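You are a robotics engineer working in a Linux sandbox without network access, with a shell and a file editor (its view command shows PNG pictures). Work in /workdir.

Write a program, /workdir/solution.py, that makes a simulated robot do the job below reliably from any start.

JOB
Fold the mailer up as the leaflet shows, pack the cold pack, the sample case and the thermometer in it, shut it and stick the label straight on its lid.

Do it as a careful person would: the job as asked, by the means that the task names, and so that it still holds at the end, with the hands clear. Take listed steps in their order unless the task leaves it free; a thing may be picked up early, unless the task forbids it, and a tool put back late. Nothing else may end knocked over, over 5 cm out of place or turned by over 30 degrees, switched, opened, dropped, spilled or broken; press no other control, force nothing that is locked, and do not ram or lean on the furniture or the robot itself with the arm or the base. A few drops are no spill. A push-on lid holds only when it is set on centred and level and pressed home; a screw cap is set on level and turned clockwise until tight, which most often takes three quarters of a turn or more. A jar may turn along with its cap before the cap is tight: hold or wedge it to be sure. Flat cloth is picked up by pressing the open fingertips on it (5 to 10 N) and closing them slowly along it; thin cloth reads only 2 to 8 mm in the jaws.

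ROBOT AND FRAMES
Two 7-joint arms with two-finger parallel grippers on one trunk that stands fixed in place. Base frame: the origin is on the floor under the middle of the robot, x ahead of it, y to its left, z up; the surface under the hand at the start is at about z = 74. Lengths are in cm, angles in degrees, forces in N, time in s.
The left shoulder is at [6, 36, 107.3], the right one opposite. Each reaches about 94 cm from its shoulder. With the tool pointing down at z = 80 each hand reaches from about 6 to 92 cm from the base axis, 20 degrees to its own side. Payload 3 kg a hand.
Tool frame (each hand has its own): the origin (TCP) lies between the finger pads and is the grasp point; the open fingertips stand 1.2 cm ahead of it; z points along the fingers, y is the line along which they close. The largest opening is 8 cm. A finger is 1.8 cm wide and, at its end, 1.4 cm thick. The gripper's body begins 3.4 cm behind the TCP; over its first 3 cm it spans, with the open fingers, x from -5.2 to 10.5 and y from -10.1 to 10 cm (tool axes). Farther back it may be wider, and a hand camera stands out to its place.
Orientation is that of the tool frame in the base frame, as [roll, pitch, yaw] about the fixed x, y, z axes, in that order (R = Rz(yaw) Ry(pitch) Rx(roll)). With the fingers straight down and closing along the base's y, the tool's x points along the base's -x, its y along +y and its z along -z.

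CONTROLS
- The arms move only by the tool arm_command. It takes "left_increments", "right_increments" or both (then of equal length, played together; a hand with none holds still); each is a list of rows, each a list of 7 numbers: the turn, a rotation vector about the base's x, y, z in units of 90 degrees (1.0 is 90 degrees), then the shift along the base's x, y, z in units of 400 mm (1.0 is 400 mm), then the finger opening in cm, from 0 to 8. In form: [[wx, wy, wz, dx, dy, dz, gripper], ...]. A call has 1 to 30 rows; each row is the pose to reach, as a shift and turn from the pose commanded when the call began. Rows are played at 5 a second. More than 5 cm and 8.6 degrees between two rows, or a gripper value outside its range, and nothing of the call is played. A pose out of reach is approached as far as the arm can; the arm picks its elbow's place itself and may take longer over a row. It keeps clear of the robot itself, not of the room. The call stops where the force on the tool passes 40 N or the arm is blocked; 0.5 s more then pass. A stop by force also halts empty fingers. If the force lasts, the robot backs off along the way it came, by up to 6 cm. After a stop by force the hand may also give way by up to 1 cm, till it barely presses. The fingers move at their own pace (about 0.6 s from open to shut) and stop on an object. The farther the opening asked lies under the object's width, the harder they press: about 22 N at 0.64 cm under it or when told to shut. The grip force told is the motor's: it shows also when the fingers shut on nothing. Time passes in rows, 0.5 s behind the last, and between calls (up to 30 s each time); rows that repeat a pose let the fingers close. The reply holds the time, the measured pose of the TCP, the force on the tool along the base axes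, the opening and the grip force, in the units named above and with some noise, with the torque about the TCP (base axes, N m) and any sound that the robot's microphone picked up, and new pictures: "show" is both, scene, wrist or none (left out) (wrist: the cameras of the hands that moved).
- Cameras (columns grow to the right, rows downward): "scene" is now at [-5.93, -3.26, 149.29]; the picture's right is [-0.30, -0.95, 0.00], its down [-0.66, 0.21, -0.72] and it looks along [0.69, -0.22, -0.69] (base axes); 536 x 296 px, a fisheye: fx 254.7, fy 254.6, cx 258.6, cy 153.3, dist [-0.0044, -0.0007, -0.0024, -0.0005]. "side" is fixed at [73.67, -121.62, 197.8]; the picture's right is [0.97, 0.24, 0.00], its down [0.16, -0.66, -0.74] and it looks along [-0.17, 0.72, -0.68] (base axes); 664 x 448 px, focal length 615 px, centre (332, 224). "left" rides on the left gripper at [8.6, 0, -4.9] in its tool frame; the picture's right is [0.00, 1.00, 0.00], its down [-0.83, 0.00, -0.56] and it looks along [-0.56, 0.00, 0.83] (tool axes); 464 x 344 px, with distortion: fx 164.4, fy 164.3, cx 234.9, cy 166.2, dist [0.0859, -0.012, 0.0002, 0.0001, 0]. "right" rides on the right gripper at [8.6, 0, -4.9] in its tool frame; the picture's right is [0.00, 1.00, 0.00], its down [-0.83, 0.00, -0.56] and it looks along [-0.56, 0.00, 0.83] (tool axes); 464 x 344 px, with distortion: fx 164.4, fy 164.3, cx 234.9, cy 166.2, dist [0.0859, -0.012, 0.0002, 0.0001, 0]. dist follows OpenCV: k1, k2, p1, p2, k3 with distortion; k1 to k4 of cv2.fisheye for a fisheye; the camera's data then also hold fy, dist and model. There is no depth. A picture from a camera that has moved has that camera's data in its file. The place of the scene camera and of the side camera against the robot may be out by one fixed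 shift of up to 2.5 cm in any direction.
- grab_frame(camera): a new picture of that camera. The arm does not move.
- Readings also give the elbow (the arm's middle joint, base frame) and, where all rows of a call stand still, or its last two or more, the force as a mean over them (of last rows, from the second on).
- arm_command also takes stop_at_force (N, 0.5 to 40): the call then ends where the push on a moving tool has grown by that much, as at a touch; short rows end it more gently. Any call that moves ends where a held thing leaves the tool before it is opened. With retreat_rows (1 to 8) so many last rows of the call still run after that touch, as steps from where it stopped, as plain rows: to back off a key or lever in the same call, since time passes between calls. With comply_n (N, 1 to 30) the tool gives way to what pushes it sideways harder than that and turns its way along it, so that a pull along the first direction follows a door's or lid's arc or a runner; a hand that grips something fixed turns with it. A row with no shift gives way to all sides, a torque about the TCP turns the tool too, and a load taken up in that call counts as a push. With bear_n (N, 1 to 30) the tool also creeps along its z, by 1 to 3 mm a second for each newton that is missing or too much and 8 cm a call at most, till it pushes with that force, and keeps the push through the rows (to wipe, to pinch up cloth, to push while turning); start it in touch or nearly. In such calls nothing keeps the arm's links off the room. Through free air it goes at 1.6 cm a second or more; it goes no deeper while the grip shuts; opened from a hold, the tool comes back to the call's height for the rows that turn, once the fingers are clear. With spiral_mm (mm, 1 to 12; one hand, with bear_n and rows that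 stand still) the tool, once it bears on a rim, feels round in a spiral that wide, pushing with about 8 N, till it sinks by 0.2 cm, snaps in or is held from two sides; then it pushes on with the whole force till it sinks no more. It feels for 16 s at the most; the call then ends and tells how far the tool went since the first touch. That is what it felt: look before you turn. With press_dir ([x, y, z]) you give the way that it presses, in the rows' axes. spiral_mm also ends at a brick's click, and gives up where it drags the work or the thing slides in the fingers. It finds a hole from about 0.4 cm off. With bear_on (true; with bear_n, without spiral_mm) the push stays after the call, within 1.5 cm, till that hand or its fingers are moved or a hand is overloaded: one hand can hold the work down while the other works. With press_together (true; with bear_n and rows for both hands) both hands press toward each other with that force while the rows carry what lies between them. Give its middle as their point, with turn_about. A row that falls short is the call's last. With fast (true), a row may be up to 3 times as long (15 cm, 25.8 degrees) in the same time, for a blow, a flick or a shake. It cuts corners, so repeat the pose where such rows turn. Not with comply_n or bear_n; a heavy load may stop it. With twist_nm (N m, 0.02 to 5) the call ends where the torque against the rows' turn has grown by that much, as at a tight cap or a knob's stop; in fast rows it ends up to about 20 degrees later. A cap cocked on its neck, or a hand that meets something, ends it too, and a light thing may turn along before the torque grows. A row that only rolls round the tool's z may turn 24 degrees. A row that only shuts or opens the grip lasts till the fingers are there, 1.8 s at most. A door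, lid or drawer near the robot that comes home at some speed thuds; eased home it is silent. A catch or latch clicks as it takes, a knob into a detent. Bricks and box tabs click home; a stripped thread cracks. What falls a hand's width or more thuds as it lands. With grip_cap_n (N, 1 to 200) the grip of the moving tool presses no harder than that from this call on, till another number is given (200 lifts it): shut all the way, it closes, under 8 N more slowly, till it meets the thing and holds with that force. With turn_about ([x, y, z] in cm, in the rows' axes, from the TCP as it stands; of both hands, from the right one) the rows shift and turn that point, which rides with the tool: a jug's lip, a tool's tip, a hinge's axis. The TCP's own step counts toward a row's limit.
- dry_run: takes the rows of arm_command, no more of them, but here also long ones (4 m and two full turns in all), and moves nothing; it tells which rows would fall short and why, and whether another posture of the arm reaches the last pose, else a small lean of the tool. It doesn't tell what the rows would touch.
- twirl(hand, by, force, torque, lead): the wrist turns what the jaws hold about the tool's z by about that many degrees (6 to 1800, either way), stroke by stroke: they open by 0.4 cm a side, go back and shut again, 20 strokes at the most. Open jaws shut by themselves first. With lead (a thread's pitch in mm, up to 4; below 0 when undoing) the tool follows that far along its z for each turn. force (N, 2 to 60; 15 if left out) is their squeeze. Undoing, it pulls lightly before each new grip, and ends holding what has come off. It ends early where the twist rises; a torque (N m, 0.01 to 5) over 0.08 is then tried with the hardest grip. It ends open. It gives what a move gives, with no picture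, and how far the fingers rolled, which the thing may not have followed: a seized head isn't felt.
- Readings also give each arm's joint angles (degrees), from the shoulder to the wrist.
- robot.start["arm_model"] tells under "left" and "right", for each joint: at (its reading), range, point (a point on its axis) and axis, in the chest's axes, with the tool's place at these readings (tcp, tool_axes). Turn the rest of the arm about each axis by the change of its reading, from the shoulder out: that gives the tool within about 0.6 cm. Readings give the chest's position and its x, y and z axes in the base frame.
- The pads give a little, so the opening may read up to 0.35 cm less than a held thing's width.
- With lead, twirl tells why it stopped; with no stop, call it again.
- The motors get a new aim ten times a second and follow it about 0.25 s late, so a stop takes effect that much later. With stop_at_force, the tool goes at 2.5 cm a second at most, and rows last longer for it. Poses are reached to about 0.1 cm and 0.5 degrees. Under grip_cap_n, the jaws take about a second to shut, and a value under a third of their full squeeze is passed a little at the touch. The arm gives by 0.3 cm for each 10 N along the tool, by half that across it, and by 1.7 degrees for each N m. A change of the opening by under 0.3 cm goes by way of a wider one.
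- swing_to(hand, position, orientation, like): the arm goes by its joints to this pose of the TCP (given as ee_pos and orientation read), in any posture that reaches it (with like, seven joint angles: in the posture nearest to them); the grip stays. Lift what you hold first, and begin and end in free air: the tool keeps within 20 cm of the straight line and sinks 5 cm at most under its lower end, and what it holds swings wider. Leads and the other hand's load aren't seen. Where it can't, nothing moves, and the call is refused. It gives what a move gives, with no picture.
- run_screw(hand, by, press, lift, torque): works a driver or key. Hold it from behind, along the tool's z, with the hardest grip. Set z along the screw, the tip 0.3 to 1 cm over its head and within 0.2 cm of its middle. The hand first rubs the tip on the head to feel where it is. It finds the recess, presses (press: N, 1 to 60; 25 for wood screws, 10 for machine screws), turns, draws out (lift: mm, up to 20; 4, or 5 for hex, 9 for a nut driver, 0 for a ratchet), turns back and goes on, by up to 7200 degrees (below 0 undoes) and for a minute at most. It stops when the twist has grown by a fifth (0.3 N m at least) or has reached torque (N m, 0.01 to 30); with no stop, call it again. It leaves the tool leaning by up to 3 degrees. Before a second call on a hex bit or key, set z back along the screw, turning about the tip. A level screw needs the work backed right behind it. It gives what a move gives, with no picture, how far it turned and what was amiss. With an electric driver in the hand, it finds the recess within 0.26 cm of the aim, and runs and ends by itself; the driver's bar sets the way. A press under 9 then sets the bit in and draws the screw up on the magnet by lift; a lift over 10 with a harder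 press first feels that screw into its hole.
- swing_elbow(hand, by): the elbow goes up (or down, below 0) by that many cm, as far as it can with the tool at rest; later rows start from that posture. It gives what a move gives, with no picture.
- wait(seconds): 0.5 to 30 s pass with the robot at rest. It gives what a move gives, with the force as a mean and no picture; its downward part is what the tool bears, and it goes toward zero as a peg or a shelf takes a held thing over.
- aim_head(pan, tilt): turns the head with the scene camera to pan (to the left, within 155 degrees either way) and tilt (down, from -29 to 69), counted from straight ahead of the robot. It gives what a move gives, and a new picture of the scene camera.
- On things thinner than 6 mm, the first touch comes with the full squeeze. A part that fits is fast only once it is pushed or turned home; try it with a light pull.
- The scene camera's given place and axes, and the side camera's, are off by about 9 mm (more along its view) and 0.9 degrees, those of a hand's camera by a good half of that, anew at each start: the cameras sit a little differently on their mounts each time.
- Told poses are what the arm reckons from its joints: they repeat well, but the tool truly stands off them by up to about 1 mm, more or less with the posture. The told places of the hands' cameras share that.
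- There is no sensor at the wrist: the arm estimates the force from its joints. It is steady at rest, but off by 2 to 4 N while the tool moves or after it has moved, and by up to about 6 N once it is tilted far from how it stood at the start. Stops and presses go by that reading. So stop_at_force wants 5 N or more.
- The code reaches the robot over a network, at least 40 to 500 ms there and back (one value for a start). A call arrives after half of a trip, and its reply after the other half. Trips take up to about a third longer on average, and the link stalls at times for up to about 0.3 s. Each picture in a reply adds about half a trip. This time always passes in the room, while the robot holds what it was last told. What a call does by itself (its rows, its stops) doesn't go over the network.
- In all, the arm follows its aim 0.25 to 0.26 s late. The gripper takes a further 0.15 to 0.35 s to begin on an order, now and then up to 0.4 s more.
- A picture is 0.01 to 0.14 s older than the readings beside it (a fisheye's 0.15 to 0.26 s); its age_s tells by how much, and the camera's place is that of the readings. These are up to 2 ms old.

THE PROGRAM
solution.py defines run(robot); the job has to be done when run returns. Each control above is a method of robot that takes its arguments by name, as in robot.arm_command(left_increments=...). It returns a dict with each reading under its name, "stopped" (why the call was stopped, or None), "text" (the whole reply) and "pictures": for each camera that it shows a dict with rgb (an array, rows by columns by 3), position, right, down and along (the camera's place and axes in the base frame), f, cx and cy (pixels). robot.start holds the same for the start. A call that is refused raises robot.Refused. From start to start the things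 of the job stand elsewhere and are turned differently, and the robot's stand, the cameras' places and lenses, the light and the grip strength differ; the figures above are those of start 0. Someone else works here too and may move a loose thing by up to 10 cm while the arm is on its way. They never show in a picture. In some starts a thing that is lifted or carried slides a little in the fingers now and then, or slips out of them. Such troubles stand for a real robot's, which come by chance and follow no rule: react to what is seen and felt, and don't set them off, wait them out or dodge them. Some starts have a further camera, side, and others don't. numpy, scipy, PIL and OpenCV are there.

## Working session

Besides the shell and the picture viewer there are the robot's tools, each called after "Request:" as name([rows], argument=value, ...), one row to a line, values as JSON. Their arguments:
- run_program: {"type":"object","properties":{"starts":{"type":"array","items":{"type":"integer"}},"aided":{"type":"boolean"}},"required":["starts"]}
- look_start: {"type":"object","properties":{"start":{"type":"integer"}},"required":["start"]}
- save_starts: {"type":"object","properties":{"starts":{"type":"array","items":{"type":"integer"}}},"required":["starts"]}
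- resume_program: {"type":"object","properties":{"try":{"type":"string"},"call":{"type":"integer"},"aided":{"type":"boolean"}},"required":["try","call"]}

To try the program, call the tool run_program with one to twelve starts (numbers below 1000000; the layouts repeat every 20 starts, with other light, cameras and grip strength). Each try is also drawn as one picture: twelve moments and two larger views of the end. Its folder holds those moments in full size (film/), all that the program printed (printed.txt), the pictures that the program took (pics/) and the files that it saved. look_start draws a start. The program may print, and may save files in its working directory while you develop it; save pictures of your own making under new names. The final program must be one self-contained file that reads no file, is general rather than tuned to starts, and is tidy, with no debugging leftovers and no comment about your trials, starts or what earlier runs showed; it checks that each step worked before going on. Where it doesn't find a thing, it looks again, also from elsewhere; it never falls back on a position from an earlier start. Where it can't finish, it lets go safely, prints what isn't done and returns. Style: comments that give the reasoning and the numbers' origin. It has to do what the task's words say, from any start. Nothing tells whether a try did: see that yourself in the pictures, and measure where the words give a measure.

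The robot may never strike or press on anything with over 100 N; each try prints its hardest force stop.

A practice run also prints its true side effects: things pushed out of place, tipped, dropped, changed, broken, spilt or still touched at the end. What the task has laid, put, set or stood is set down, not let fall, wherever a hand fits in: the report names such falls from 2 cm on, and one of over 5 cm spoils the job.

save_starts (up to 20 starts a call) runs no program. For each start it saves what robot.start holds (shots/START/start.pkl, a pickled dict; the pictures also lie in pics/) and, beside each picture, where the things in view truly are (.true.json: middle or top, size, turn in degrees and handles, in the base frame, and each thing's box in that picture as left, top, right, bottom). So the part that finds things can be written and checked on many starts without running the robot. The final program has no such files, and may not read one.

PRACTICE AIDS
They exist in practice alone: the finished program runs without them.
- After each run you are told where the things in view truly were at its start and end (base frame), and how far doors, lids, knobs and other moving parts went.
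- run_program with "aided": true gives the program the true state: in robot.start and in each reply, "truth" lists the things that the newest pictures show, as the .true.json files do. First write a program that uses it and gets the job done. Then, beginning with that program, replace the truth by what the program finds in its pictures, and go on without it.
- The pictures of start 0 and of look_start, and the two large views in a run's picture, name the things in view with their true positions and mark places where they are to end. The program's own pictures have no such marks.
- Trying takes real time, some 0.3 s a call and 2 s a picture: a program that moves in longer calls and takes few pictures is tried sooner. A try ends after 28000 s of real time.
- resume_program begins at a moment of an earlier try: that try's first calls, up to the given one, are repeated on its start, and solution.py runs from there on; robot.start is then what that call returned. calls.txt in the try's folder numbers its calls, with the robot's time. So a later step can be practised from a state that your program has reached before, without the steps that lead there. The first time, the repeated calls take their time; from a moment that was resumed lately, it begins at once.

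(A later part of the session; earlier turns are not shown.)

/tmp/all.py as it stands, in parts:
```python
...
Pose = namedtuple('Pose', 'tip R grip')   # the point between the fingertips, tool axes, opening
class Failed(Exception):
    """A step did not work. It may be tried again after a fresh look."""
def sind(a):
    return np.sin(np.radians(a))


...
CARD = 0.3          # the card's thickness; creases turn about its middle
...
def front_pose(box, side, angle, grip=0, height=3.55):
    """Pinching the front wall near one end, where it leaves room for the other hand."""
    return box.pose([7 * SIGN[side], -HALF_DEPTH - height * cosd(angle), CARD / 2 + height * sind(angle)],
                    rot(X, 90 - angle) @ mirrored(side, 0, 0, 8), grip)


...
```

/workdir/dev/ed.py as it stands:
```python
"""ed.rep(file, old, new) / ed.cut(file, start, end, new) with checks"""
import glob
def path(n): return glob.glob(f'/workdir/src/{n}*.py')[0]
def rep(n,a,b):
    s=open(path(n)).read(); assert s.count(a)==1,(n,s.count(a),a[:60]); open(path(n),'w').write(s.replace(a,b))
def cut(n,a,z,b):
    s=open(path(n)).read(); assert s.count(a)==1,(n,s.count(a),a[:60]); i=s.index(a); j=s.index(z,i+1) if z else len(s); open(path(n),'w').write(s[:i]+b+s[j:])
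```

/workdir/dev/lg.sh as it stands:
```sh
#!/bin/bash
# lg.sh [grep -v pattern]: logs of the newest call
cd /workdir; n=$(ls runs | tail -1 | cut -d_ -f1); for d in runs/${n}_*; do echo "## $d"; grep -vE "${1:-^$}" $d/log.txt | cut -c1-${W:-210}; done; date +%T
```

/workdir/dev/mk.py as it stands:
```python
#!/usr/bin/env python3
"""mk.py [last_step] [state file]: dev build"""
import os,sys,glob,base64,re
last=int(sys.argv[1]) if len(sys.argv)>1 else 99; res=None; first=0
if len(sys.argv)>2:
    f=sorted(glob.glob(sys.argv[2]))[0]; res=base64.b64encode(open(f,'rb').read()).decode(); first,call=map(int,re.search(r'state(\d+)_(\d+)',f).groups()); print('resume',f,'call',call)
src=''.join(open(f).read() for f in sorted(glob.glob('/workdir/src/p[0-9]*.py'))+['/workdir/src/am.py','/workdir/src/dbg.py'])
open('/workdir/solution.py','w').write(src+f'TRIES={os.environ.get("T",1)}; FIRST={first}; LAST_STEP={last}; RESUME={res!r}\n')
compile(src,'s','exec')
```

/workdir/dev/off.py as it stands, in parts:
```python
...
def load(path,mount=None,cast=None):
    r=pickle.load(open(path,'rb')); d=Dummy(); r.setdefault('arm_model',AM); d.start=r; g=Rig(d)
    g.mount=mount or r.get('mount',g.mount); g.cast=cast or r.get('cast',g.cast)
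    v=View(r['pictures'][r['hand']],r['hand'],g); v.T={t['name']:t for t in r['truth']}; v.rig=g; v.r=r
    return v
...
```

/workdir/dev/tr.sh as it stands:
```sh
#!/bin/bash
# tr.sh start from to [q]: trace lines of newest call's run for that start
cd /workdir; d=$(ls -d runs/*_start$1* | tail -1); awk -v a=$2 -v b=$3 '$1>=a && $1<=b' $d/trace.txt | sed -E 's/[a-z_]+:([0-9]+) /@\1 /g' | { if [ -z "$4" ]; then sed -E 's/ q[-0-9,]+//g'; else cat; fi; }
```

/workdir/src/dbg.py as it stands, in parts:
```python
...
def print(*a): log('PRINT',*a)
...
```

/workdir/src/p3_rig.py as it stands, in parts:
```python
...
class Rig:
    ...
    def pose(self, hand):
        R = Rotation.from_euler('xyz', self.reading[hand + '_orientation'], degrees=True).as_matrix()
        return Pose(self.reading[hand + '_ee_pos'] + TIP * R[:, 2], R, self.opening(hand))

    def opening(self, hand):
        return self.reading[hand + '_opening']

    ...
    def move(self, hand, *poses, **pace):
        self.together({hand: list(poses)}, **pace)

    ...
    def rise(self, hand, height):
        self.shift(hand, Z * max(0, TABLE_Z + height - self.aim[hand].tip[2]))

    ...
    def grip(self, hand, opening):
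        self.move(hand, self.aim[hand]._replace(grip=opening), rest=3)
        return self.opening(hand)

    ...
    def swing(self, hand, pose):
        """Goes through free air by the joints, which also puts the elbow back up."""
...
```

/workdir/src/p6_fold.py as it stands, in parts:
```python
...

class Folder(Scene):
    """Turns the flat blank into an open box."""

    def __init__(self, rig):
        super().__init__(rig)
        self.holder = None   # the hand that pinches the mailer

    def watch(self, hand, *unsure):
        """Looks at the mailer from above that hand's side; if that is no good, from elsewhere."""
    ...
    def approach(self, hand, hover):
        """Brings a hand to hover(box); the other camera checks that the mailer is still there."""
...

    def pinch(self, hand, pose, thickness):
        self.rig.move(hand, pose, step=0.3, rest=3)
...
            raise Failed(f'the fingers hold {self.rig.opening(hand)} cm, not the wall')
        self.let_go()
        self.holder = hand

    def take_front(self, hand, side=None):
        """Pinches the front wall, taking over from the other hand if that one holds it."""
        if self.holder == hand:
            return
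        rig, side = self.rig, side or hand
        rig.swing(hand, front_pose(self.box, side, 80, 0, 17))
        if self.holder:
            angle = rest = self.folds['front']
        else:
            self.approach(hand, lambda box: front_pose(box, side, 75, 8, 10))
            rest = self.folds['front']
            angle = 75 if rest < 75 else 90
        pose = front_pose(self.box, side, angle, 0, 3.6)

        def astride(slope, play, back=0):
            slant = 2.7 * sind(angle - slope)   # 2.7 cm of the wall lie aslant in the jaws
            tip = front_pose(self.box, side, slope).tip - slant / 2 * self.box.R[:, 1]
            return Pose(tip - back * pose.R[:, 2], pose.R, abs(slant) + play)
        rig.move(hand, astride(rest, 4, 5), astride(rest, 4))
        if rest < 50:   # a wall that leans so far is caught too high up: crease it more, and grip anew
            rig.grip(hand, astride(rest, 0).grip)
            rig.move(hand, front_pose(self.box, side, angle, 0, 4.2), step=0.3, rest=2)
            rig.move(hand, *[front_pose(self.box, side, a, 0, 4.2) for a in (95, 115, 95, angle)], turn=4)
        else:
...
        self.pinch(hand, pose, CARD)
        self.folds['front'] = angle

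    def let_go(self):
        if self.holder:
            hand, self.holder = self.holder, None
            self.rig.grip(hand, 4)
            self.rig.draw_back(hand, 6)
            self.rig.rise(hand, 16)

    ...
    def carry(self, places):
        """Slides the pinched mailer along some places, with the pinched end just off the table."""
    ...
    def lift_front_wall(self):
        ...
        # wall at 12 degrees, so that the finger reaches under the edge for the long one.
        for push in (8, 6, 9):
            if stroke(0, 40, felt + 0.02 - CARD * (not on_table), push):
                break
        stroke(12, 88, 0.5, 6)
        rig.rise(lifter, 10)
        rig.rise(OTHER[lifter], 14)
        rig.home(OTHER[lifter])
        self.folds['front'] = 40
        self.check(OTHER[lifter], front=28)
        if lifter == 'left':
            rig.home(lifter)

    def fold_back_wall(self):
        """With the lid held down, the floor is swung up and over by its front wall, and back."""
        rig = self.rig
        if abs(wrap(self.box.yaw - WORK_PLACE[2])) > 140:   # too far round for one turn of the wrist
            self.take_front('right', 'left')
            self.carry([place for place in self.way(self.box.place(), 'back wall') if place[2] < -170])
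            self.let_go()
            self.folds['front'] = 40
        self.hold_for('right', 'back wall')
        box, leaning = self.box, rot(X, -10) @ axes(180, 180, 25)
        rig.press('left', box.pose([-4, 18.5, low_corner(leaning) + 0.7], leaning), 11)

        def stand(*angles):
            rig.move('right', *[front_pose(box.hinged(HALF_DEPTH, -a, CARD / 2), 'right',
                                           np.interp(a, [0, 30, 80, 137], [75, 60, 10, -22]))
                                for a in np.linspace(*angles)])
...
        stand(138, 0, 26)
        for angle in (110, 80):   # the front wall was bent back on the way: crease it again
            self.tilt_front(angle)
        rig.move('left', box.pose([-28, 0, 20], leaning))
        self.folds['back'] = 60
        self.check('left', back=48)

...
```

```bash
cd /workdir/dev; export PYTHONPATH=.; cat > /tmp/e.py <<'EOF'
from ed import *
rep('p6','''            rest = 58
            rig.grip(hand, 1.6)
        rig.move(hand, astride(rest, 0.8), rest=3)
''','''        else:
            rig.grip(hand, astride(rest, 0.8).grip)
''')
rep('p6','''        self.rig.move(hand, pose, step=0.3, rest=3)
        if abs(self.rig.opening(hand) - thickness) > 0.2:
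''','''        self.rig.move(hand, pose, step=0.3, rest=3)
        self.rig.grip(hand, thickness + 0.6)   # easing the grip lets the wall settle at the right height
        if abs(self.rig.grip(hand, 0) - thickness) > 0.2:
''')
rep('p6',"box.pose([-4, 17, low_corner","box.pose([-4, 18.5, low_corner")
rep('p6','''        stand(0, 80, 17)
        rig.rise('left', 5)
        rig.move('left', box.pose([-28, 19, 15], leaning))
        stand(80, 138, 12)
''','''        stand(0, 102, 21)   # past upright, the floor's foot no longer slides away
        rig.move('left', box.pose([-5, 19.5, 4], leaning), box.pose([-29, 21, 15], leaning))
        stand(102, 138, 8)
''')
EOF
python3 /tmp/e.py; cd ..; sed -n '/def take_front/,/def let_go/p' src/p6_fold.py; T=1 dev/mk.py 99 'runs/049_start29/state3_*'
```

```text
    def take_front(self, hand, side=None):
        """Pinches the front wall, taking over from the other hand if that one holds it."""
        if self.holder == hand:
            return
        rig, side = self.rig, side or hand
        rig.swing(hand, front_pose(self.box, side, 80, 0, 17))
        if self.holder:
            angle = rest = self.folds['front']
        else:
            self.approach(hand, lambda box: front_pose(box, side, 75, 8, 10))
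            rest = self.folds['front']
            angle = 75 if rest < 75 else 90
        pose = front_pose(self.box, side, angle, 0, 3.6)

        def astride(slope, play, back=0):
            slant = 2.7 * sind(angle - slope)   # 2.7 cm of the wall lie aslant in the jaws
            tip = front_pose(self.box, side, slope).tip - slant / 2 * self.box.R[:, 1]
            return Pose(tip - back * pose.R[:, 2], pose.R, abs(slant) + play)
        rig.move(hand, astride(rest, 4, 5), astride(rest, 4))
        if rest < 50:   # a wall that leans so far is caught too high up: crease it more, and grip anew
            rig.grip(hand, astride(rest, 0).grip)
            rig.move(hand, front_pose(self.box, side, angle, 0, 4.2), step=0.3, rest=2)
            rig.move(hand, *[front_pose(self.box, side, a, 0, 4.2) for a in (95, 115, 95, angle)], turn=4)
        else:
            rig.grip(hand, astride(rest, 0.8).grip)
        self.pinch(hand, pose, CARD)
        self.folds['front'] = angle

    def let_go(self):
resume runs/049_start29/state3_76.pkl call 76
```

Request:
resume_program(try="049_start29", call=76, aided=true)

```text
start 29: the program ran to its end; ended at 189 s after 22 calls; force stops 0; side effects: send box front is still touched; picture: runs/053_start29/film.png
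truly, at the start (base frame, cm): mailer middle [51.7, -2.6, 74.1], turned -85.0 degrees; cold pack middle [73.6, 22.5, 74.9], turned -68.0 degrees; mailer inside top [52.1, -2.6, 74.3], turned -85.0 degrees; sample case middle [61.6, 32.2, 75.0], turned -71.0 degrees; thermometer middle [43.3, 40.1, 74.8], turned -149.0 degrees; label middle [49.9, -40.9, 81.5], turned -92.0 degrees; mailer right back ear middle [62.2, -14.6, 74.1], turned to 0.0 degrees (shut 90.0, open 0.0); mailer right lid wing middle [71.7, -12.5, 74.1], turned to 0.0 degrees (shut 90.0, open 0.0); mailer back wall middle [61.2, -1.8, 74.1], turned to -0.0 degrees (shut 90.0, open 0.0); mailer right outer wall middle [52.9, -16.1, 74.1], turned to 0.0 degrees (shut 90.0, open 0.0); mailer lid middle [70.6, -1.0, 74.1], turned to 0.0 degrees (shut 90.0, open 0.0); mailer right wall top middle [53.2, -19.6, 74.1], turned to 0.0 degrees (shut 90.0, open 0.0); mailer right inner wall middle [53.5, -23.0, 74.1], turned to 0.0 degrees (shut 90.0, open 0.0); mailer left inner wall middle [49.9, 17.7, 74.1], turned to 0.0 degrees (shut 90.0, open 0.0); mailer tuck flap middle [79.6, -0.2, 74.1], turned to -0.0 degrees (shut 90.0, open 0.0); mailer left wall top middle [50.2, 14.3, 74.1], turned to 0.0 degrees (shut 90.0, open 0.0)
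truly, at the end (base frame, cm): mailer middle [49.9, -3.0, 74.2], turned -90.0 degrees; cold pack middle [73.6, 22.5, 74.9], turned -68.0 degrees; mailer inside top [50.3, -3.0, 74.3], turned -90.0 degrees; sample case middle [61.6, 32.2, 75.0], turned -71.0 degrees; thermometer middle [43.3, 40.1, 74.8], turned -149.0 degrees; label middle [49.9, -40.9, 81.5], turned -92.0 degrees; mailer right front ear middle [41.9, -15.9, 76.8], turned to -0.0 degrees (shut 90.0, open 0.0); mailer front wall middle [41.9, -3.0, 76.9], turned to 60.3 degrees (shut 90.0, open 0.0); mailer right outer wall middle [49.9, -16.5, 74.2], turned to 0.1 degrees (shut 90.0, open 0.0); mailer right wall top middle [49.8, -20.0, 74.2], turned to -0.0 degrees (shut 90.0, open 0.0); mailer right inner wall middle [49.8, -23.4, 74.2], turned to -0.0 degrees (shut 90.0, open 0.0); mailer left front ear middle [42.0, 9.9, 76.8], turned to 0.0 degrees (shut 90.0, open 0.0); mailer right back ear middle [59.3, -15.9, 74.2], turned to 0.0 degrees (shut 90.0, open 0.0); mailer back wall middle [59.4, -3.0, 74.2], turned to -0.1 degrees (shut 90.0, open 0.0); mailer left outer wall middle [49.9, 10.5, 74.2], turned to 0.0 degrees (shut 90.0, open 0.0); mailer left inner wall middle [49.9, 17.4, 74.2], turned to -0.0 degrees (shut 90.0, open 0.0)
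truly, parts that move: mailer right back ear turns from 90 (shut) to 0 (open) degrees: 0 at the start, 0 to 0 on the way, 0 at the end; mailer right lid wing turns from 90 (shut) to 0 (open) degrees: 0 at the start, 0 to 0 on the way, 0 at the end; mailer back wall turns from 90 (shut) to 0 (open) degrees: -0 at the start, -0.1 to 0.1 on the way, -0.1 at the end; mailer right outer wall turns from 90 (shut) to 0 (open) degrees: 0 at the start, 0 to 0.1 on the way, 0.1 at the end; mailer lid turns from 90 (shut) to 0 (open) degrees: 0 at the start, 0 to 0 on the way, 0 at the end; mailer right wall top turns from 90 (shut) to 0 (open) degrees: 0 at the start, 0 to 0 on the way, -0 at the end; mailer right inner wall turns from 90 (shut) to 0 (open) degrees: 0 at the start, 0 to 0 on the way, -0 at the end; mailer left inner wall turns from 90 (shut) to 0 (open) degrees: 0 at the start, 0 to 0 on the way, -0 at the end
```

```bash
cd /workdir; dev/lg.sh 'item|paper'; dev/tr.sh 29 87 110 | sed 's/@[0-9]* @/@/'
```

```text
## runs/053_start29
== 3 fold the back wall call 76 t=148
  k14l 1.00 52,-3,277 err -0.0,-0.2,-0.3 F=38/35
  k15l 1.00 52,-3,277 err -0.1,-0.2,-0.3
  k16l 1.00 50,-3,-91 err -0.4,-0.1,-0.6 F=65/60
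FAIL Failed('the mailer has slipped in the fingers') fold_back_wall:1113 hold_for:1029 watch:944
  truth FW=60 [49.9, -3.0, 74.2] -90.0
16:19:48
87 @967 l:46.38,16.49,99.20 f1,-0,0 o8.01 r:45.11,-10.70,79.67 f-6,-2,21 o0.28
88 @968 l:46.43,16.49,99.18 f0,1,0 o8.01 r:45.13,-10.70,79.66 f0,-1,0 o0.94
89 @969 l:46.42,16.49,99.18 f0,1,0 o8.01 r:45.26,-10.63,79.97 f1,1,6 o0.28
90 @1020 l:44.91,31.17,102.15 f1,1,1 o8.01 r:45.23,-10.61,80.01 f1,1,8 o0.28
91 @1020 l:45.00,30.94,102.20 f-1,0,-1 o8.01 r:45.22,-10.62,80.02 f1,1,8 o0.28
92 @1022 l:45.00,30.91,102.22 f1,0,-1 o8.01 r:40.53,-10.16,79.60 f1,-2,18 o0.45
93 @937 l:42.63,15.90,99.21 f1,1,0 o8.01 r:40.50,-10.14,79.57 f-1,-2,18 o0.45
```

```bash
cd /workdir/dev; export PYTHONPATH=.; cat > /tmp/e.py <<'EOF'
from ed import *
cut('p6','    def pinch(self','    def let_go(self','''    def pinch(self, hand, pose, thickness):
        self.rig.grip(hand, 0)
        self.rig.move(hand, pose, step=0.3)
        if abs(self.rig.opening(hand) - thickness) > 0.15:
            raise Failed(f'the fingers hold {self.rig.opening(hand)} cm, not the wall')
        self.let_go()
        self.holder = hand

    def take_front(self, hand, side=None):
        """Pinches the front wall, taking over from the other hand if that one holds it."""
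        if self.holder == hand:
            return
        rig, side = self.rig, side or hand
        rig.swing(hand, front_pose(self.box, side, 80, 0, 17))
        if not self.holder:
            self.approach(hand, lambda box: front_pose(box, side, 75, 8, 10))
        rest = self.folds['front']
        angle = rest if self.holder else np.clip(rest, 75, 90)

        def at(*args):
            return front_pose(self.box, side, *args)
        slant = 2.7 * sind(angle - rest)   # 2.7 cm of the wall lie aslant in the jaws
        astride = Pose(at(rest).tip - slant / 2 * self.box.R[:, 1], at(angle).R, 4 + slant)
        rig.move(hand, astride._replace(tip=astride.tip - 5 * astride.R[:, 2]), astride)
        rig.grip(hand, max(slant, 1))
        if not self.holder:
            # A leaning wall is caught too high up. It is stood up, creased more if need be, and
            # the eased jaws slide down it.
            if slant > 0.5:
                rig.move(hand, at(angle, 0, 4.2), step=0.3, rest=2)
                rig.move(hand, *[at(a, 0, 4.2) for a in ((95, 115, 90) if rest < 50 else (90,))], turn=4)
            rig.grip(hand, 0.65)
            rig.move(hand, at(90, 0.65, 3.4), step=0.2)
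            angle = 90
        self.pinch(hand, at(angle), CARD)
        self.folds['front'] = angle

''')
EOF
python3 /tmp/e.py; cd ..; T=1 dev/mk.py 99 'runs/049_start29/state3_*'
```

```text
resume runs/049_start29/state3_76.pkl call 76
```

Request:
resume_program(try="049_start29", call=76, aided=true)

```text
start 29: the program ran to its end; ended at 182 s after 18 calls; force stops 0; side effects: send box front is still touched; picture: runs/054_start29/film.png
truly, at the start (base frame, cm): mailer middle [51.7, -2.6, 74.1], turned -85.0 degrees; cold pack middle [73.6, 22.5, 74.9], turned -68.0 degrees; mailer inside top [52.1, -2.6, 74.3], turned -85.0 degrees; sample case middle [61.6, 32.2, 75.0], turned -71.0 degrees; thermometer middle [43.3, 40.1, 74.8], turned -149.0 degrees; label middle [49.9, -40.9, 81.5], turned -92.0 degrees; mailer right back ear middle [62.2, -14.6, 74.1], turned to 0.0 degrees (shut 90.0, open 0.0); mailer right lid wing middle [71.7, -12.5, 74.1], turned to 0.0 degrees (shut 90.0, open 0.0); mailer back wall middle [61.2, -1.8, 74.1], turned to -0.0 degrees (shut 90.0, open 0.0); mailer right outer wall middle [52.9, -16.1, 74.1], turned to 0.0 degrees (shut 90.0, open 0.0); mailer lid middle [70.6, -1.0, 74.1], turned to 0.0 degrees (shut 90.0, open 0.0); mailer right wall top middle [53.2, -19.6, 74.1], turned to 0.0 degrees (shut 90.0, open 0.0); mailer right inner wall middle [53.5, -23.0, 74.1], turned to 0.0 degrees (shut 90.0, open 0.0); mailer left inner wall middle [49.9, 17.7, 74.1], turned to 0.0 degrees (shut 90.0, open 0.0); mailer tuck flap middle [79.6, -0.2, 74.1], turned to -0.0 degrees (shut 90.0, open 0.0); mailer left wall top middle [50.2, 14.3, 74.1], turned to 0.0 degrees (shut 90.0, open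 0.0)
truly, at the end (base frame, cm): mailer middle [53.1, -2.6, 74.1], turned -84.0 degrees; cold pack middle [73.6, 22.5, 74.9], turned -68.0 degrees; mailer inside top [53.5, -2.5, 74.3], turned -84.0 degrees; sample case middle [61.6, 32.2, 75.0], turned -71.0 degrees; thermometer middle [43.3, 40.1, 74.8], turned -149.0 degrees; label middle [49.9, -40.9, 81.5], turned -92.0 degrees; mailer right front ear middle [47.4, -16.1, 77.1], turned to -0.0 degrees (shut 90.0, open 0.0); mailer front wall middle [46.0, -3.3, 77.2], turned to 76.2 degrees (shut 90.0, open 0.0); mailer right outer wall middle [54.5, -16.0, 74.2], turned to 0.1 degrees (shut 90.0, open 0.0); mailer right wall top middle [54.9, -19.5, 74.2], turned to -0.0 degrees (shut 90.0, open 0.0); mailer right inner wall middle [55.2, -22.9, 74.2], turned to 0.0 degrees (shut 90.0, open 0.0); mailer right back ear middle [63.8, -14.4, 74.2], turned to 0.0 degrees (shut 90.0, open 0.0); mailer back wall middle [62.7, -1.6, 74.2], turned to -0.0 degrees (shut 90.0, open 0.0); mailer left front ear middle [44.7, 9.5, 77.1], turned to 0.0 degrees (shut 90.0, open 0.0); mailer left outer wall middle [51.8, 10.9, 74.2], turned to 0.0 degrees (shut 90.0, open 0.0); mailer left inner wall middle [51.0, 17.7, 74.2], turned to 0.0 degrees (shut 90.0, open 0.0)
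truly, parts that move: mailer right back ear turns from 90 (shut) to 0 (open) degrees: 0 at the start, 0 to 0.1 on the way, 0 at the end; mailer right lid wing turns from 90 (shut) to 0 (open) degrees: 0 at the start, 0 to 0 on the way, 0 at the end; mailer back wall turns from 90 (shut) to 0 (open) degrees: -0 at the start, -0 to -0 on the way, -0 at the end; mailer right outer wall turns from 90 (shut) to 0 (open) degrees: 0 at the start, 0 to 0.2 on the way, 0.1 at the end; mailer lid turns from 90 (shut) to 0 (open) degrees: 0 at the start, 0 to 0 on the way, 0 at the end; mailer right wall top turns from 90 (shut) to 0 (open) degrees: 0 at the start, 0 to 0 on the way, -0 at the end; mailer right inner wall turns from 90 (shut) to 0 (open) degrees: 0 at the start, 0 to 0 on the way, 0 at the end; mailer left inner wall turns from 90 (shut) to 0 (open) degrees: 0 at the start, 0 to 0 on the way, 0 at the end
```

```bash
cd /workdir; dev/lg.sh 'item|paper'; dev/tr.sh 29 85 110 | sed 's/@[0-9]* @/@/'
```

```text
## runs/054_start29
== 3 fold the back wall call 76 t=148
  k14l 1.00 52,-3,277 err -0.0,-0.2,-0.3 F=38/35
  k15l 1.00 52,-3,277 err -0.1,-0.2,-0.3
FAIL Failed('the fingers hold 0.73 cm, not the wall') fold_back_wall:1114 hold_for:1028 take_front:1000 pinch:970
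  truth FW=76 [53.1, -2.6, 74.1] -84.0
16:21:20
85 @995 l:46.36,16.49,99.18 f0,1,1 o8.01 r:45.04,-10.70,79.58 f-0,1,6 o0.28
86 @996 l:46.37,16.49,99.17 f1,0,1 o8.01 r:46.45,-10.48,79.90 f-1,-0,12 o0.28
87 @997 l:46.37,16.49,99.17 f0,0,0 o8.01 r:46.50,-10.49,80.05 f1,2,2 o0.45
88 @998 l:46.37,16.49,99.17 f0,1,1 o8.01 r:46.38,-10.57,78.92 f0,-2,6 o0.73
89 @967 l:46.37,16.49,99.17 f1,1,0 o8.01 r:46.38,-10.56,78.91 f0,-2,6 o0.73
90 @968 l:46.37,16.49,99.17 f1,1,0 o8.01 r:46.39,-10.56,78.91 f0,-1,5 o0.73
```

```bash
cd /workdir/dev; export PYTHONPATH=.; cat > /tmp/e.py <<'EOF'
from ed import *
rep('p6',"np.clip(rest, 75, 90)","np.clip(rest + 5, 68, 90)")
cut('p6','''        if not self.holder:
            # A leaning wall''','''        self.pinch(hand, at(angle), CARD)''','''        if rest < 58 and self.folds['back'] < 30:
            # A wall that leans so far is caught too high up. It is creased till it rests at about
            # the jaws' own slope, and then they slide down it.
            rig.move(hand, at(angle, 0, 4.2), step=0.3, rest=2)
            rig.move(hand, *[at(a, 0, 4.2) for a in (85, 105, FRONT_PEAK, 105, 85, angle)], turn=4)
            rig.grip(hand, 0.9)
            rig.move(hand, at(angle, 0.9, 3.4), step=0.2)
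''')
rep('p6',"for angle in (110, 80):","for angle in (100, FRONT_PEAK, 100, 80):")
rep('p6','''class Folder(Scene):''','''FRONT_PEAK = 122   # bent farther, the pinching hand's body would meet the floor


class Folder(Scene):''')
rep('p6',"            self.folds['front'] = 40\n        self.hold_for","            self.folds['front'] = 62\n        self.hold_for")
EOF
python3 /tmp/e.py; cd ..; T=1 dev/mk.py 99 'runs/049_start29/state3_*'; python3 -c "
import pickle,glob
for r in ['049_start29/k017','049_start24/k011']:
    d=pickle.load(open(f'runs/{r}.pkl','rb')); print({k:v for k,v in d.items() if 'grip' in k})"
```

```text
resume runs/049_start29/state3_76.pkl call 76
{'left_grip_force': 0.0, 'right_grip_force': 26.5}
{'left_grip_force': 0.1, 'right_grip_force': 0.0}
```

Request:
resume_program(try="049_start29", call=76, aided=true)

```text
start 29: the program ran to its end; ended at 602 s after 211 calls; force stops 0; side effects: cold pack was let fall 4 cm into its place; picture: runs/055_start29/film.png
truly, at the start (base frame, cm): mailer middle [51.7, -2.6, 74.1], turned -85.0 degrees; cold pack middle [73.6, 22.5, 74.9], turned -68.0 degrees; mailer inside top [52.1, -2.6, 74.3], turned -85.0 degrees; sample case middle [61.6, 32.2, 75.0], turned -71.0 degrees; thermometer middle [43.3, 40.1, 74.8], turned -149.0 degrees; label middle [49.9, -40.9, 81.5], turned -92.0 degrees; mailer right back ear middle [62.2, -14.6, 74.1], turned to 0.0 degrees (shut 90.0, open 0.0); mailer right lid wing middle [71.7, -12.5, 74.1], turned to 0.0 degrees (shut 90.0, open 0.0); mailer back wall middle [61.2, -1.8, 74.1], turned to -0.0 degrees (shut 90.0, open 0.0); mailer right outer wall middle [52.9, -16.1, 74.1], turned to 0.0 degrees (shut 90.0, open 0.0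); mailer lid middle [70.6, -1.0, 74.1], turned to 0.0 degrees (shut 90.0, open 0.0); mailer right wall top middle [53.2, -19.6, 74.1], turned to 0.0 degrees (shut 90.0, open 0.0); mailer right inner wall middle [53.5, -23.0, 74.1], turned to 0.0 degrees (shut 90.0, open 0.0); mailer left inner wall middle [49.9, 17.7, 74.1], turned to 0.0 degrees (shut 90.0, open 0.0); mailer tuck flap middle [79.6, -0.2, 74.1], turned to -0.0 degrees (shut 90.0, open 0.0); mailer left wall top middle [50.2, 14.3, 74.1], turned to 0.0 degrees (shut 90.0, open 0.0)
truly, at the end (base frame, cm): mailer middle [48.2, -3.0, 74.1], turned -90.0 degrees; cold pack middle [49.0, -8.5, 75.2], turned 90.0 degrees; mailer inside top [48.6, -3.0, 74.3], turned -90.0 degrees; sample case middle [61.6, 32.2, 75.0], turned -71.0 degrees; thermometer middle [43.3, 40.1, 74.8], turned -149.0 degrees; label middle [49.9, -40.9, 81.5], turned -92.0 degrees; mailer tuck flap middle [56.7, -3.1, 95.6], turned to 0.1 degrees (shut 90.0, open 0.0); mailer lid middle [55.8, -3.1, 86.6], turned to 0.5 degrees (shut 90.0, open 0.0); mailer right lid wing middle [55.8, -14.6, 86.8], turned to 0.2 degrees (shut 90.0, open 0.0); mailer right inner wall middle [48.1, -14.4, 81.1], turned to 55.7 degrees (shut 90.0, open 0.0); mailer left lid wing middle [55.9, 8.5, 86.8], turned to 0.4 degrees (shut 90.0, open 0.0); mailer right wall top middle [48.1, -17.2, 79.4], turned to 46.3 degrees (shut 90.0, open 0.0); mailer left wall top middle [48.2, 7.0, 80.5], turned to 80.3 degrees (shut 90.0, open 0.0); mailer right front ear middle [44.3, -13.0, 77.5], turned to 89.7 degrees (shut 90.0, open 0.0); mailer right outer wall middle [48.1, -15.3, 76.6], turned to 51.5 degrees (shut 90.0, open 0.0); mailer front wall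 middle [41.5, -3.0, 77.3], turned to 83.9 degrees (shut 90.0, open 0.0)
truly, parts that move: mailer right back ear turns from 90 (shut) to 0 (open) degrees: 0 at the start, -0.1 to 162.8 on the way, 84.5 at the end; mailer right lid wing turns from 90 (shut) to 0 (open) degrees: 0 at the start, 0 to 0.3 on the way, 0.2 at the end; mailer back wall turns from 90 (shut) to 0 (open) degrees: -0 at the start, -0.1 to 135.6 on the way, 84 at the end; mailer right outer wall turns from 90 (shut) to 0 (open) degrees: 0 at the start, -0.4 to 90.4 on the way, 51.5 at the end; mailer lid turns from 90 (shut) to 0 (open) degrees: 0 at the start, 0 to 0.7 on the way, 0.5 at the end; mailer right wall top turns from 90 (shut) to 0 (open) degrees: 0 at the start, -0.1 to 99 on the way, 46.3 at the end; mailer right inner wall turns from 90 (shut) to 0 (open) degrees: 0 at the start, 0 to 109.8 on the way, 55.7 at the end; mailer left inner wall turns from 90 (shut) to 0 (open) degrees: 0 at the start, 0 to 111.3 on the way, 99 at the end
```

```bash
cd /workdir; dev/lg.sh 'item|paper'; dev/tr.sh 29 85 112 | sed 's/@[0-9]* @/@/'
```

```text
## runs/055_start29
== 3 fold the back wall call 76 t=148
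  k14l 1.00 52,-3,277 err -0.1,-0.2,-0.3 F=38/35
  k15l 1.00 52,-3,277 err -0.1,-0.2,-0.3
   TEXT 84 hold_for:1029 take_front:993 stopped in row 3 (right hand): the held thing left the tool; the commanded pose is now the measured one
  k16l 1.00 48,-3,-90 err -0.1,-0.1,-0.5 F=69/68
  k17l 0.98 48,-3,-90 err 0.0,-0.1,-0.4 F=79/80 B=58/57
== 4 fold the left ears call 113 t=231
  k18l 0.99 48,-3,-90 err 0.0,-0.1,-0.3
  k19l 0.99 48,-3,-90 err -0.0,-0.1,0.2 F=70/69 B=52/48 LFE=89/88 LBE=90/86
== 5 raise the left flap call 125 t=262
  k20l 0.99 48,-3,-90 err -0.0,-0.1,0.1
  k21l 0.98 48,-3,-90 err -0.0,-0.0,-0.1 F=79/80 LO=44
== 6 bend the right ears call 137 t=288
  k22r 1.00 48,-1,-90 err -0.1,-0.0,0.3 B=54/54 LO=44/43
  k23r 1.00 48,-1,-90 err -0.2,0.1,0.3 F=71/70 B=57/59 RFE=67/65 RBE=67
== 7 lock the left side call 161 t=346
  k24r 0.99 48,-1,-90 err -0.2,0.1,0.3
  k25l 0.99 48,-1,-90 err -0.0,-0.0,-0.3 F=88/91 B=86/86 RBE=67/69
  k26l 1.00 48,-1,-90 err -0.1,0.0,-0.4 B=84 LO=88 LT=83/79
== 8 fold the right ears call 188 t=408
  k27r 1.00 48,-1,-90 err -0.2,0.0,-0.2 F=85/84 LO=91/90 LI=97/100
  k28r 1.00 48,-1,-90 err -0.2,0.0,-0.2 B=83/84
  k29r 0.99 48,3,-90 err 0.0,-0.0,-0.3 F=89/88
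  k30r 0.99 48,3,-90 err -0.1,-0.1,0.0 RFE=91/90 RBE=91
== 9 raise the right flap call 213 t=461
  k31r 0.98 48,3,-90 err -0.1,-0.0,0.1
  k32r 0.98 48,3,-90 err -0.1,-0.0,-0.1 RO=44
== 10 lock the right side call 225 t=486
  k33r 0.97 48,3,-90 err -0.1,-0.0,-0.1
  k34r 0.99 48,3,-90 err -0.1,-0.0,-0.1 RO=89
== 11 pack the cold pack call 247 t=538
  k35r 0.85 48,-4,-90 err -0.2,-0.8,0.3 F=88/84
  k39r 0.89 48,-4,-90 err -0.1,-0.8,0.3 RBE=90/84 RO=89/51 RT=83/51 RI=97/63
  k40r 0.90 48,-4,-90 err -0.1,-0.9,0.1
  k41r 0.90 48,-4,-90 err -0.1,-0.9,-0.1
  k42r 0.85 48,-4,-90 err -0.2,-0.9,0.4
FAIL Failed('the cold pack is not in the box') pack:1358
  truth BW=84 FW=84 LBE=90 LFE=90 LIW=99 LOW=90 LWT=80 RBE=84 RFE=90 RIW=56 ROW=52 RWT=46 [48.2, -3.0, 74.1] -90.0
16:35:45
85 @993 l:46.39,16.50,99.16 f-0,1,1 o8.01 r:42.44,-11.02,77.50 f0,2,3 o1.44
86 @997 l:46.39,16.50,99.16 f0,0,1 o8.01 r:44.34,-10.78,79.13 f-0,1,1 o0.28
87 @998 l:46.39,16.49,99.15 f1,1,-0 o8.01 r:44.98,-10.71,79.28 f2,0,1 o0.28
88 @998 l:46.39,16.50,99.16 f1,1,0 o8.01 r:44.34,-10.83,79.11 f1,-1,1 o0.28
89 @999 l:46.39,16.50,99.16 f1,1,0 o8.01 r:44.35,-10.83,79.10 f-0,-0,1 o0.94
90 @1000 l:46.39,16.50,99.16 f1,0,0 o8.01 r:44.66,-10.79,78.42 f0,-1,2 o0.94
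91 @970 l:46.39,16.50,99.16 f1,-0,0 o8.01 r:44.74,-10.75,78.59 f1,0,7 o0.28
92 @971 l:46.39,16.50,99.16 f2,-0,0 o8.01 r:44.62,-10.81,78.58 f1,0,4 o0.28
93 @1022 l:44.81,31.30,102.18 f2,0,0 o8.01 r:44.57,-10.81,78.59 f-1,0,4 o0.28
94 @1022 l:45.02,30.98,102.19 f1,-0,-0 o8.01 r:44.58,-10.80,78.59 f-0,-0,4 o0.28
95 @1024 l:45.03,30.98,102.19 f1,0,-0 o8.01 r:39.84,-10.19,78.62 f-0,-0,4 o0.28
96 @940 l:42.57,15.98,99.14 f0,1,-0 o8.01 r:39.85,-10.20,78.62 f0,2,5 o0.28
98 @1117 l:66.72,1.44,76.39 f-0,1,2 o0.0 r:39.84,-10.21,78.62 f-0,1,3 o0.28
99 @1117 l:66.71,1.43,76.00 f-1,1,2 o0.0 r:39.85,-10.19,78.61 f2,0,-1 o0.28
100 @1117 l:66.69,1.47,75.94 f-1,2,5 o0.0 r:39.85,-10.19,78.62 f2,-0,-1 o0.28
101 @1117 l:66.71,1.46,75.86 f-0,-1,8 o0.0 r:39.86,-10.18,78.62 f1,1,-1 o0.28
102 @1117 l:66.71,1.46,75.82 f-2,2,12 o0.0 r:39.86,-10.19,78.62 f-1,-0,0 o0.28
103 @1123 l:67.00,1.62,75.86 f3,3,11 o0.0 r:57.72,-10.24,91.56 f-4,0,6 o0.28
104 @1124 l:69.25,26.51,90.05 f0,1,1 o0.0 r:57.79,-10.23,91.55 f-2,0,5 o0.28
105 @1125 l:69.21,26.44,89.94 f0,1,1 o0.0 r:66.07,-10.26,87.34 f2,0,6 o0.28
106 @1126 l:69.18,26.47,89.97 f0,0,1 o0.0 r:40.36,-10.16,78.84 f-1,-1,4 o0.28
107 @1012 l:69.19,26.47,89.97 f-0,0,1 o0.0 r:42.47,-10.10,78.95 f-0,2,7 o0.28
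108 @1012 l:69.21,26.47,89.96 f-0,1,0 o0.0 r:44.14,-10.21,78.25 f-1,1,4 o0.28
109 @1012 l:69.18,26.46,89.97 f-0,-0,0 o0.0 r:42.46,-10.18,78.94 f-2,-0,5 o0.28
110 @1012 l:69.19,26.44,89.96 f0,-0,1 o0.0 r:40.81,-10.19,78.94 f0,1,5 o0.28
111 @1129 l:48.16,25.54,95.00 f-0,1,-0 o0.0 r:40.81,-10.16,78.93 f-1,2,6 o0.28
112 @940 l:42.60,16.06,99.09 f1,2,0 o7.94 r:40.81,-10.15,78.93 f-1,1,5 o0.28
```

```bash
cd /workdir
dev/tr.sh 29 163 187 | sed 's/@[0-9]* @/@/'; echo; dev/tr.sh 29 228 246 | sed 's/@[0-9]* @/@/'; cat dev/off.py; grep -n -A28 "def lock\|def roll" dev/ops3.py | head -70
```

```text
164 @1012 l:41.60,6.20,78.90 f-0,-1,4 o0.28 r:42.57,-19.95,99.14 f-1,1,0 o7.98
165 @1214 l:41.60,6.19,78.90 f-1,0,4 o0.28 r:51.49,-13.38,82.79 f-0,0,0 o1.19
166 @1215 l:41.58,6.19,78.90 f0,-0,3 o0.28 r:48.07,-13.38,80.46 f0,-0,3 o1.15
167 @1216 l:41.62,6.19,78.90 f2,-0,4 o0.28 r:48.05,-13.39,80.32 f1,-1,13 o1.12
168 @1007 l:41.60,6.20,78.81 f0,1,1 o3.95 r:48.05,-13.44,80.29 f1,-2,11 o1.12
169 @1008 l:41.56,7.02,84.75 f1,0,-1 o3.95 r:48.05,-13.44,80.29 f-2,-2,11 o1.12
170 @1009 l:41.55,7.02,91.19 f-0,1,-0 o3.95 r:48.04,-13.45,80.27 f1,-2,9 o1.12
171 @940 l:42.55,18.03,99.12 f1,-0,0 o3.95 r:48.04,-13.44,80.26 f-1,-3,8 o1.12
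172 @940 l:42.52,18.04,99.15 f-0,-0,0 o7.98 r:48.04,-13.45,80.26 f-2,-2,9 o1.12
174 @1178 l:48.06,24.41,81.26 f0,2,1 o3.95 r:48.04,-13.44,80.26 f-2,-2,9 o1.12
175 @1179 l:48.07,9.04,82.09 f1,4,3 o4.69 r:48.04,-13.42,80.25 f-0,-2,9 o1.12
176 @1179 l:48.03,8.12,78.37 f1,-3,2 o3.25 r:48.05,-13.40,80.25 f-2,2,8 o1.19
177 @1182 l:48.01,8.67,78.37 f-0,2,1 o2.34 r:48.04,-13.42,80.19 f-1,-1,6 o1.15
178 @1182 l:48.06,8.82,78.54 f1,3,3 o1.71 r:48.06,-13.44,80.20 f1,-0,6 o1.15
179 @1184 l:48.04,9.15,78.60 f-0,5,3 o1.15 r:48.07,-13.45,80.22 f0,-1,8 o1.15
180 @1184 l:48.06,9.23,78.61 f0,-2,4 o1.05 r:48.07,-13.45,80.24 f1,0,10 o1.19
181 @1184 l:48.05,9.24,78.58 f1,-0,5 o0.94 r:48.09,-13.47,80.23 f1,-1,8 o1.15
182 @1184 l:48.05,9.25,78.56 f-0,1,3 o0.91 r:48.09,-13.47,80.21 f1,-2,8 o1.15
183 @1189 l:48.02,9.24,78.46 f-1,2,0 o2.52 r:48.09,-13.49,80.20 f1,-2,8 o1.15
184 @1190 l:48.04,9.29,87.15 f1,0,-1 o2.52 r:48.09,-13.49,80.19 f1,-2,7 o1.15
185 @1221 l:48.07,9.31,87.15 f1,0,-0 o2.52 r:48.03,-19.34,90.29 f0,1,1 o1.19
186 @940 l:42.51,18.28,99.15 f0,1,2 o2.52 r:48.00,-19.37,90.32 f-2,-0,1 o1.19
187 @940 l:42.52,18.30,99.14 f0,1,2 o8.01 r:48.01,-19.38,90.32 f-2,-0,0 o1.19

228 @1178 l:41.61,10.20,78.90 f-0,-0,1 o0.28 r:48.02,-22.13,81.34 f-0,1,1 o3.99
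229 @1179 l:41.59,10.22,78.85 f0,3,-1 o0.28 r:48.03,-6.74,82.13 f0,-1,3 o4.17
230 @1179 l:41.61,10.14,78.88 f0,-0,0 o0.28 r:48.02,-5.87,78.34 f-1,1,2 o3.25
231 @1182 l:41.60,10.17,78.89 f0,0,1 o0.28 r:48.05,-6.32,78.33 f-0,1,-1 o2.34
232 @1182 l:41.60,10.21,78.86 f-1,3,0 o0.28 r:48.04,-6.52,78.44 f0,-1,1 o1.85
233 @1184 l:41.54,10.30,78.83 f-2,5,-1 o0.28 r:48.01,-6.72,78.48 f1,-3,2 o1.33
234 @1184 l:41.60,10.22,78.95 f0,1,1 o0.28 r:48.03,-6.96,78.49 f-1,-1,4 o1.08
235 @1184 l:41.60,10.18,78.91 f-0,-0,1 o0.28 r:48.03,-6.99,78.47 f-0,-0,1 o1.01
236 @1184 l:41.59,10.20,78.85 f-1,0,1 o0.28 r:48.04,-6.96,78.49 f-0,-1,-0 o0.94
237 @1189 l:41.60,10.18,78.86 f-0,1,1 o0.28 r:48.03,-6.97,78.47 f-1,1,-0 o2.52
238 @1190 l:41.60,10.21,78.86 f0,0,0 o0.28 r:47.99,-6.95,87.21 f0,0,0 o2.52
239 @940 l:41.59,10.19,78.87 f1,-0,1 o0.28 r:42.59,-15.99,99.14 f0,0,0 o2.52
240 @940 l:41.60,10.19,78.87 f1,-1,1 o0.28 r:42.60,-15.99,99.13 f-1,0,0 o8.01
242 @1022 l:41.59,10.19,78.88 f0,0,2 o0.28 r:44.80,-31.28,102.21 f-0,1,1 o8.01
243 @1022 l:41.59,10.19,78.89 f1,1,1 o0.28 r:45.02,-30.99,102.24 f-1,-0,1 o8.01
244 @1024 l:41.59,4.16,78.88 f-0,-0,1 o0.28 r:45.02,-30.99,102.25 f-0,-1,0 o8.01
245 @1007 l:41.59,4.17,78.88 f0,0,0 o3.95 r:45.03,-30.99,102.25 f0,0,0 o8.01
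246 @1008 l:41.66,5.08,84.76 f1,1,-1 o3.95 r:45.06,-30.98,102.23 f0,1,-0 o8.01
"""offline helpers"""
import sys,pickle,glob,os,time
open('/tmp/all.py','w').write(''.join(open(f).read() for f in sorted(glob.glob('/workdir/src/p[0-9]*.py')))); exec(compile(open('/tmp/all.py').read(),'/tmp/all.py','exec'))
exec(open('/workdir/src/am.py').read())
def fm(a,n=1): return ','.join(f'{x:.{n}f}' for x in np.ravel(a))
class Dummy: pass
def load(path,mount=None,cast=None):
    r=pickle.load(open(path,'rb')); d=Dummy(); r.setdefault('arm_model',AM); d.start=r; g=Rig(d)
    g.mount=mount or r.get('mount',g.mount); g.cast=cast or r.get('cast',g.cast)
    v=View(r['pictures'][r['hand']],r['hand'],g); v.T={t['name']:t for t in r['truth']}; v.rig=g; v.r=r
    return v
def tf(v,n='mailer',z=74): t=v.T[n]; return Frame(*t['centre'][:2],t['yaw'],z)
def show(v,parts=(),k=1,mat=None):
    im=np.clip(v.rgb*(125/v.rgb.mean()),0,255).astype('u1')[:,:,::-1] if mat is None else np.dstack([v.rating[m]*255 for m in mat]).astype('u1')
    im=cv2.resize((im*(.5+.5*v.clear[...,None])).astype('u1'),None,fx=k,fy=k,interpolation=cv2.INTER_CUBIC)
    for p in parts: cv2.polylines(im,[cv2.convexHull((((p+.5)*k-.5)*8).astype('i4'))],True,(0,255,255),1,cv2.LINE_AA,3)
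    return im
def mont(ims,c,path='/workdir/pics/m.png'):
    ims=list(ims); ims+=[ims[0]*0]*(-len(ims)%c); cv2.imwrite(path,np.vstack([np.hstack(ims[i:i+c]) for i in range(0,len(ims),c)]))
def job(v):
    d=dict(v.r['state']); j=Packer(v.rig)
    for k in('count','mount','cast','aim'): d.pop(k)
    j.items={n:Frame(*p) for n,p in d.pop('items').items()}
    for k in('box','label'): d[k]=d[k] and Frame(*d[k])
    vars(j).update(d); return j
def K(run,k): return load(glob.glob(f'/workdir/runs/{run}/k{k:03d}.pkl')[0])
21:def roll(g,F,h):
22-    P=lambda *a,**k:side_pose(F,h,*a,**k); s=SG(h)
23-    g.move(**{h:P(40,45,25,4,4.8,dx=2)},hold=2)
24-    for st in [(45,65,30,4,4.8),(55,90,35,4,4.4),(75,120,35,4,4.4),(88,145,35,4,4.4)]+[(90,b,l,roll_w(b,l,r),r) for b,l,r in((165,35,4.4),(180,35,4.4),(200,28,4.4),(215,12,5),(225,4,5.5),(238,0,5.7))]:
25-        go(g,h,P(*st),step=.6,turn=3); g.say(st[1],F); g.look('roll',h,'side')
26-    z=F.inv(g.tip(h))[2]
27-    for w,u in ((2.3,9.3),(0,9.5)):
28-        go(g,h,F.pose([u*s,0,z],axes(-90),w),hold=3); g.say(w,F); g.look('close',h,'side')
29-    for lean in (4,8,4,0):
30-        w=g.last[h+'_opening']
31-        go(g,h,F.pose([(10.45-w/2)*s,0,z+.1],axes(-90,90-90*s,lean),0),turn=1,hold=1); g.say(lean,F); g.look('lean',h,'side')
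32-    p,R,_=g.cmd[h]
33-    g.move(**{h:(p,R,2.5)},hold=3); rise(g,h,11); g.look('free',h,'side')
```

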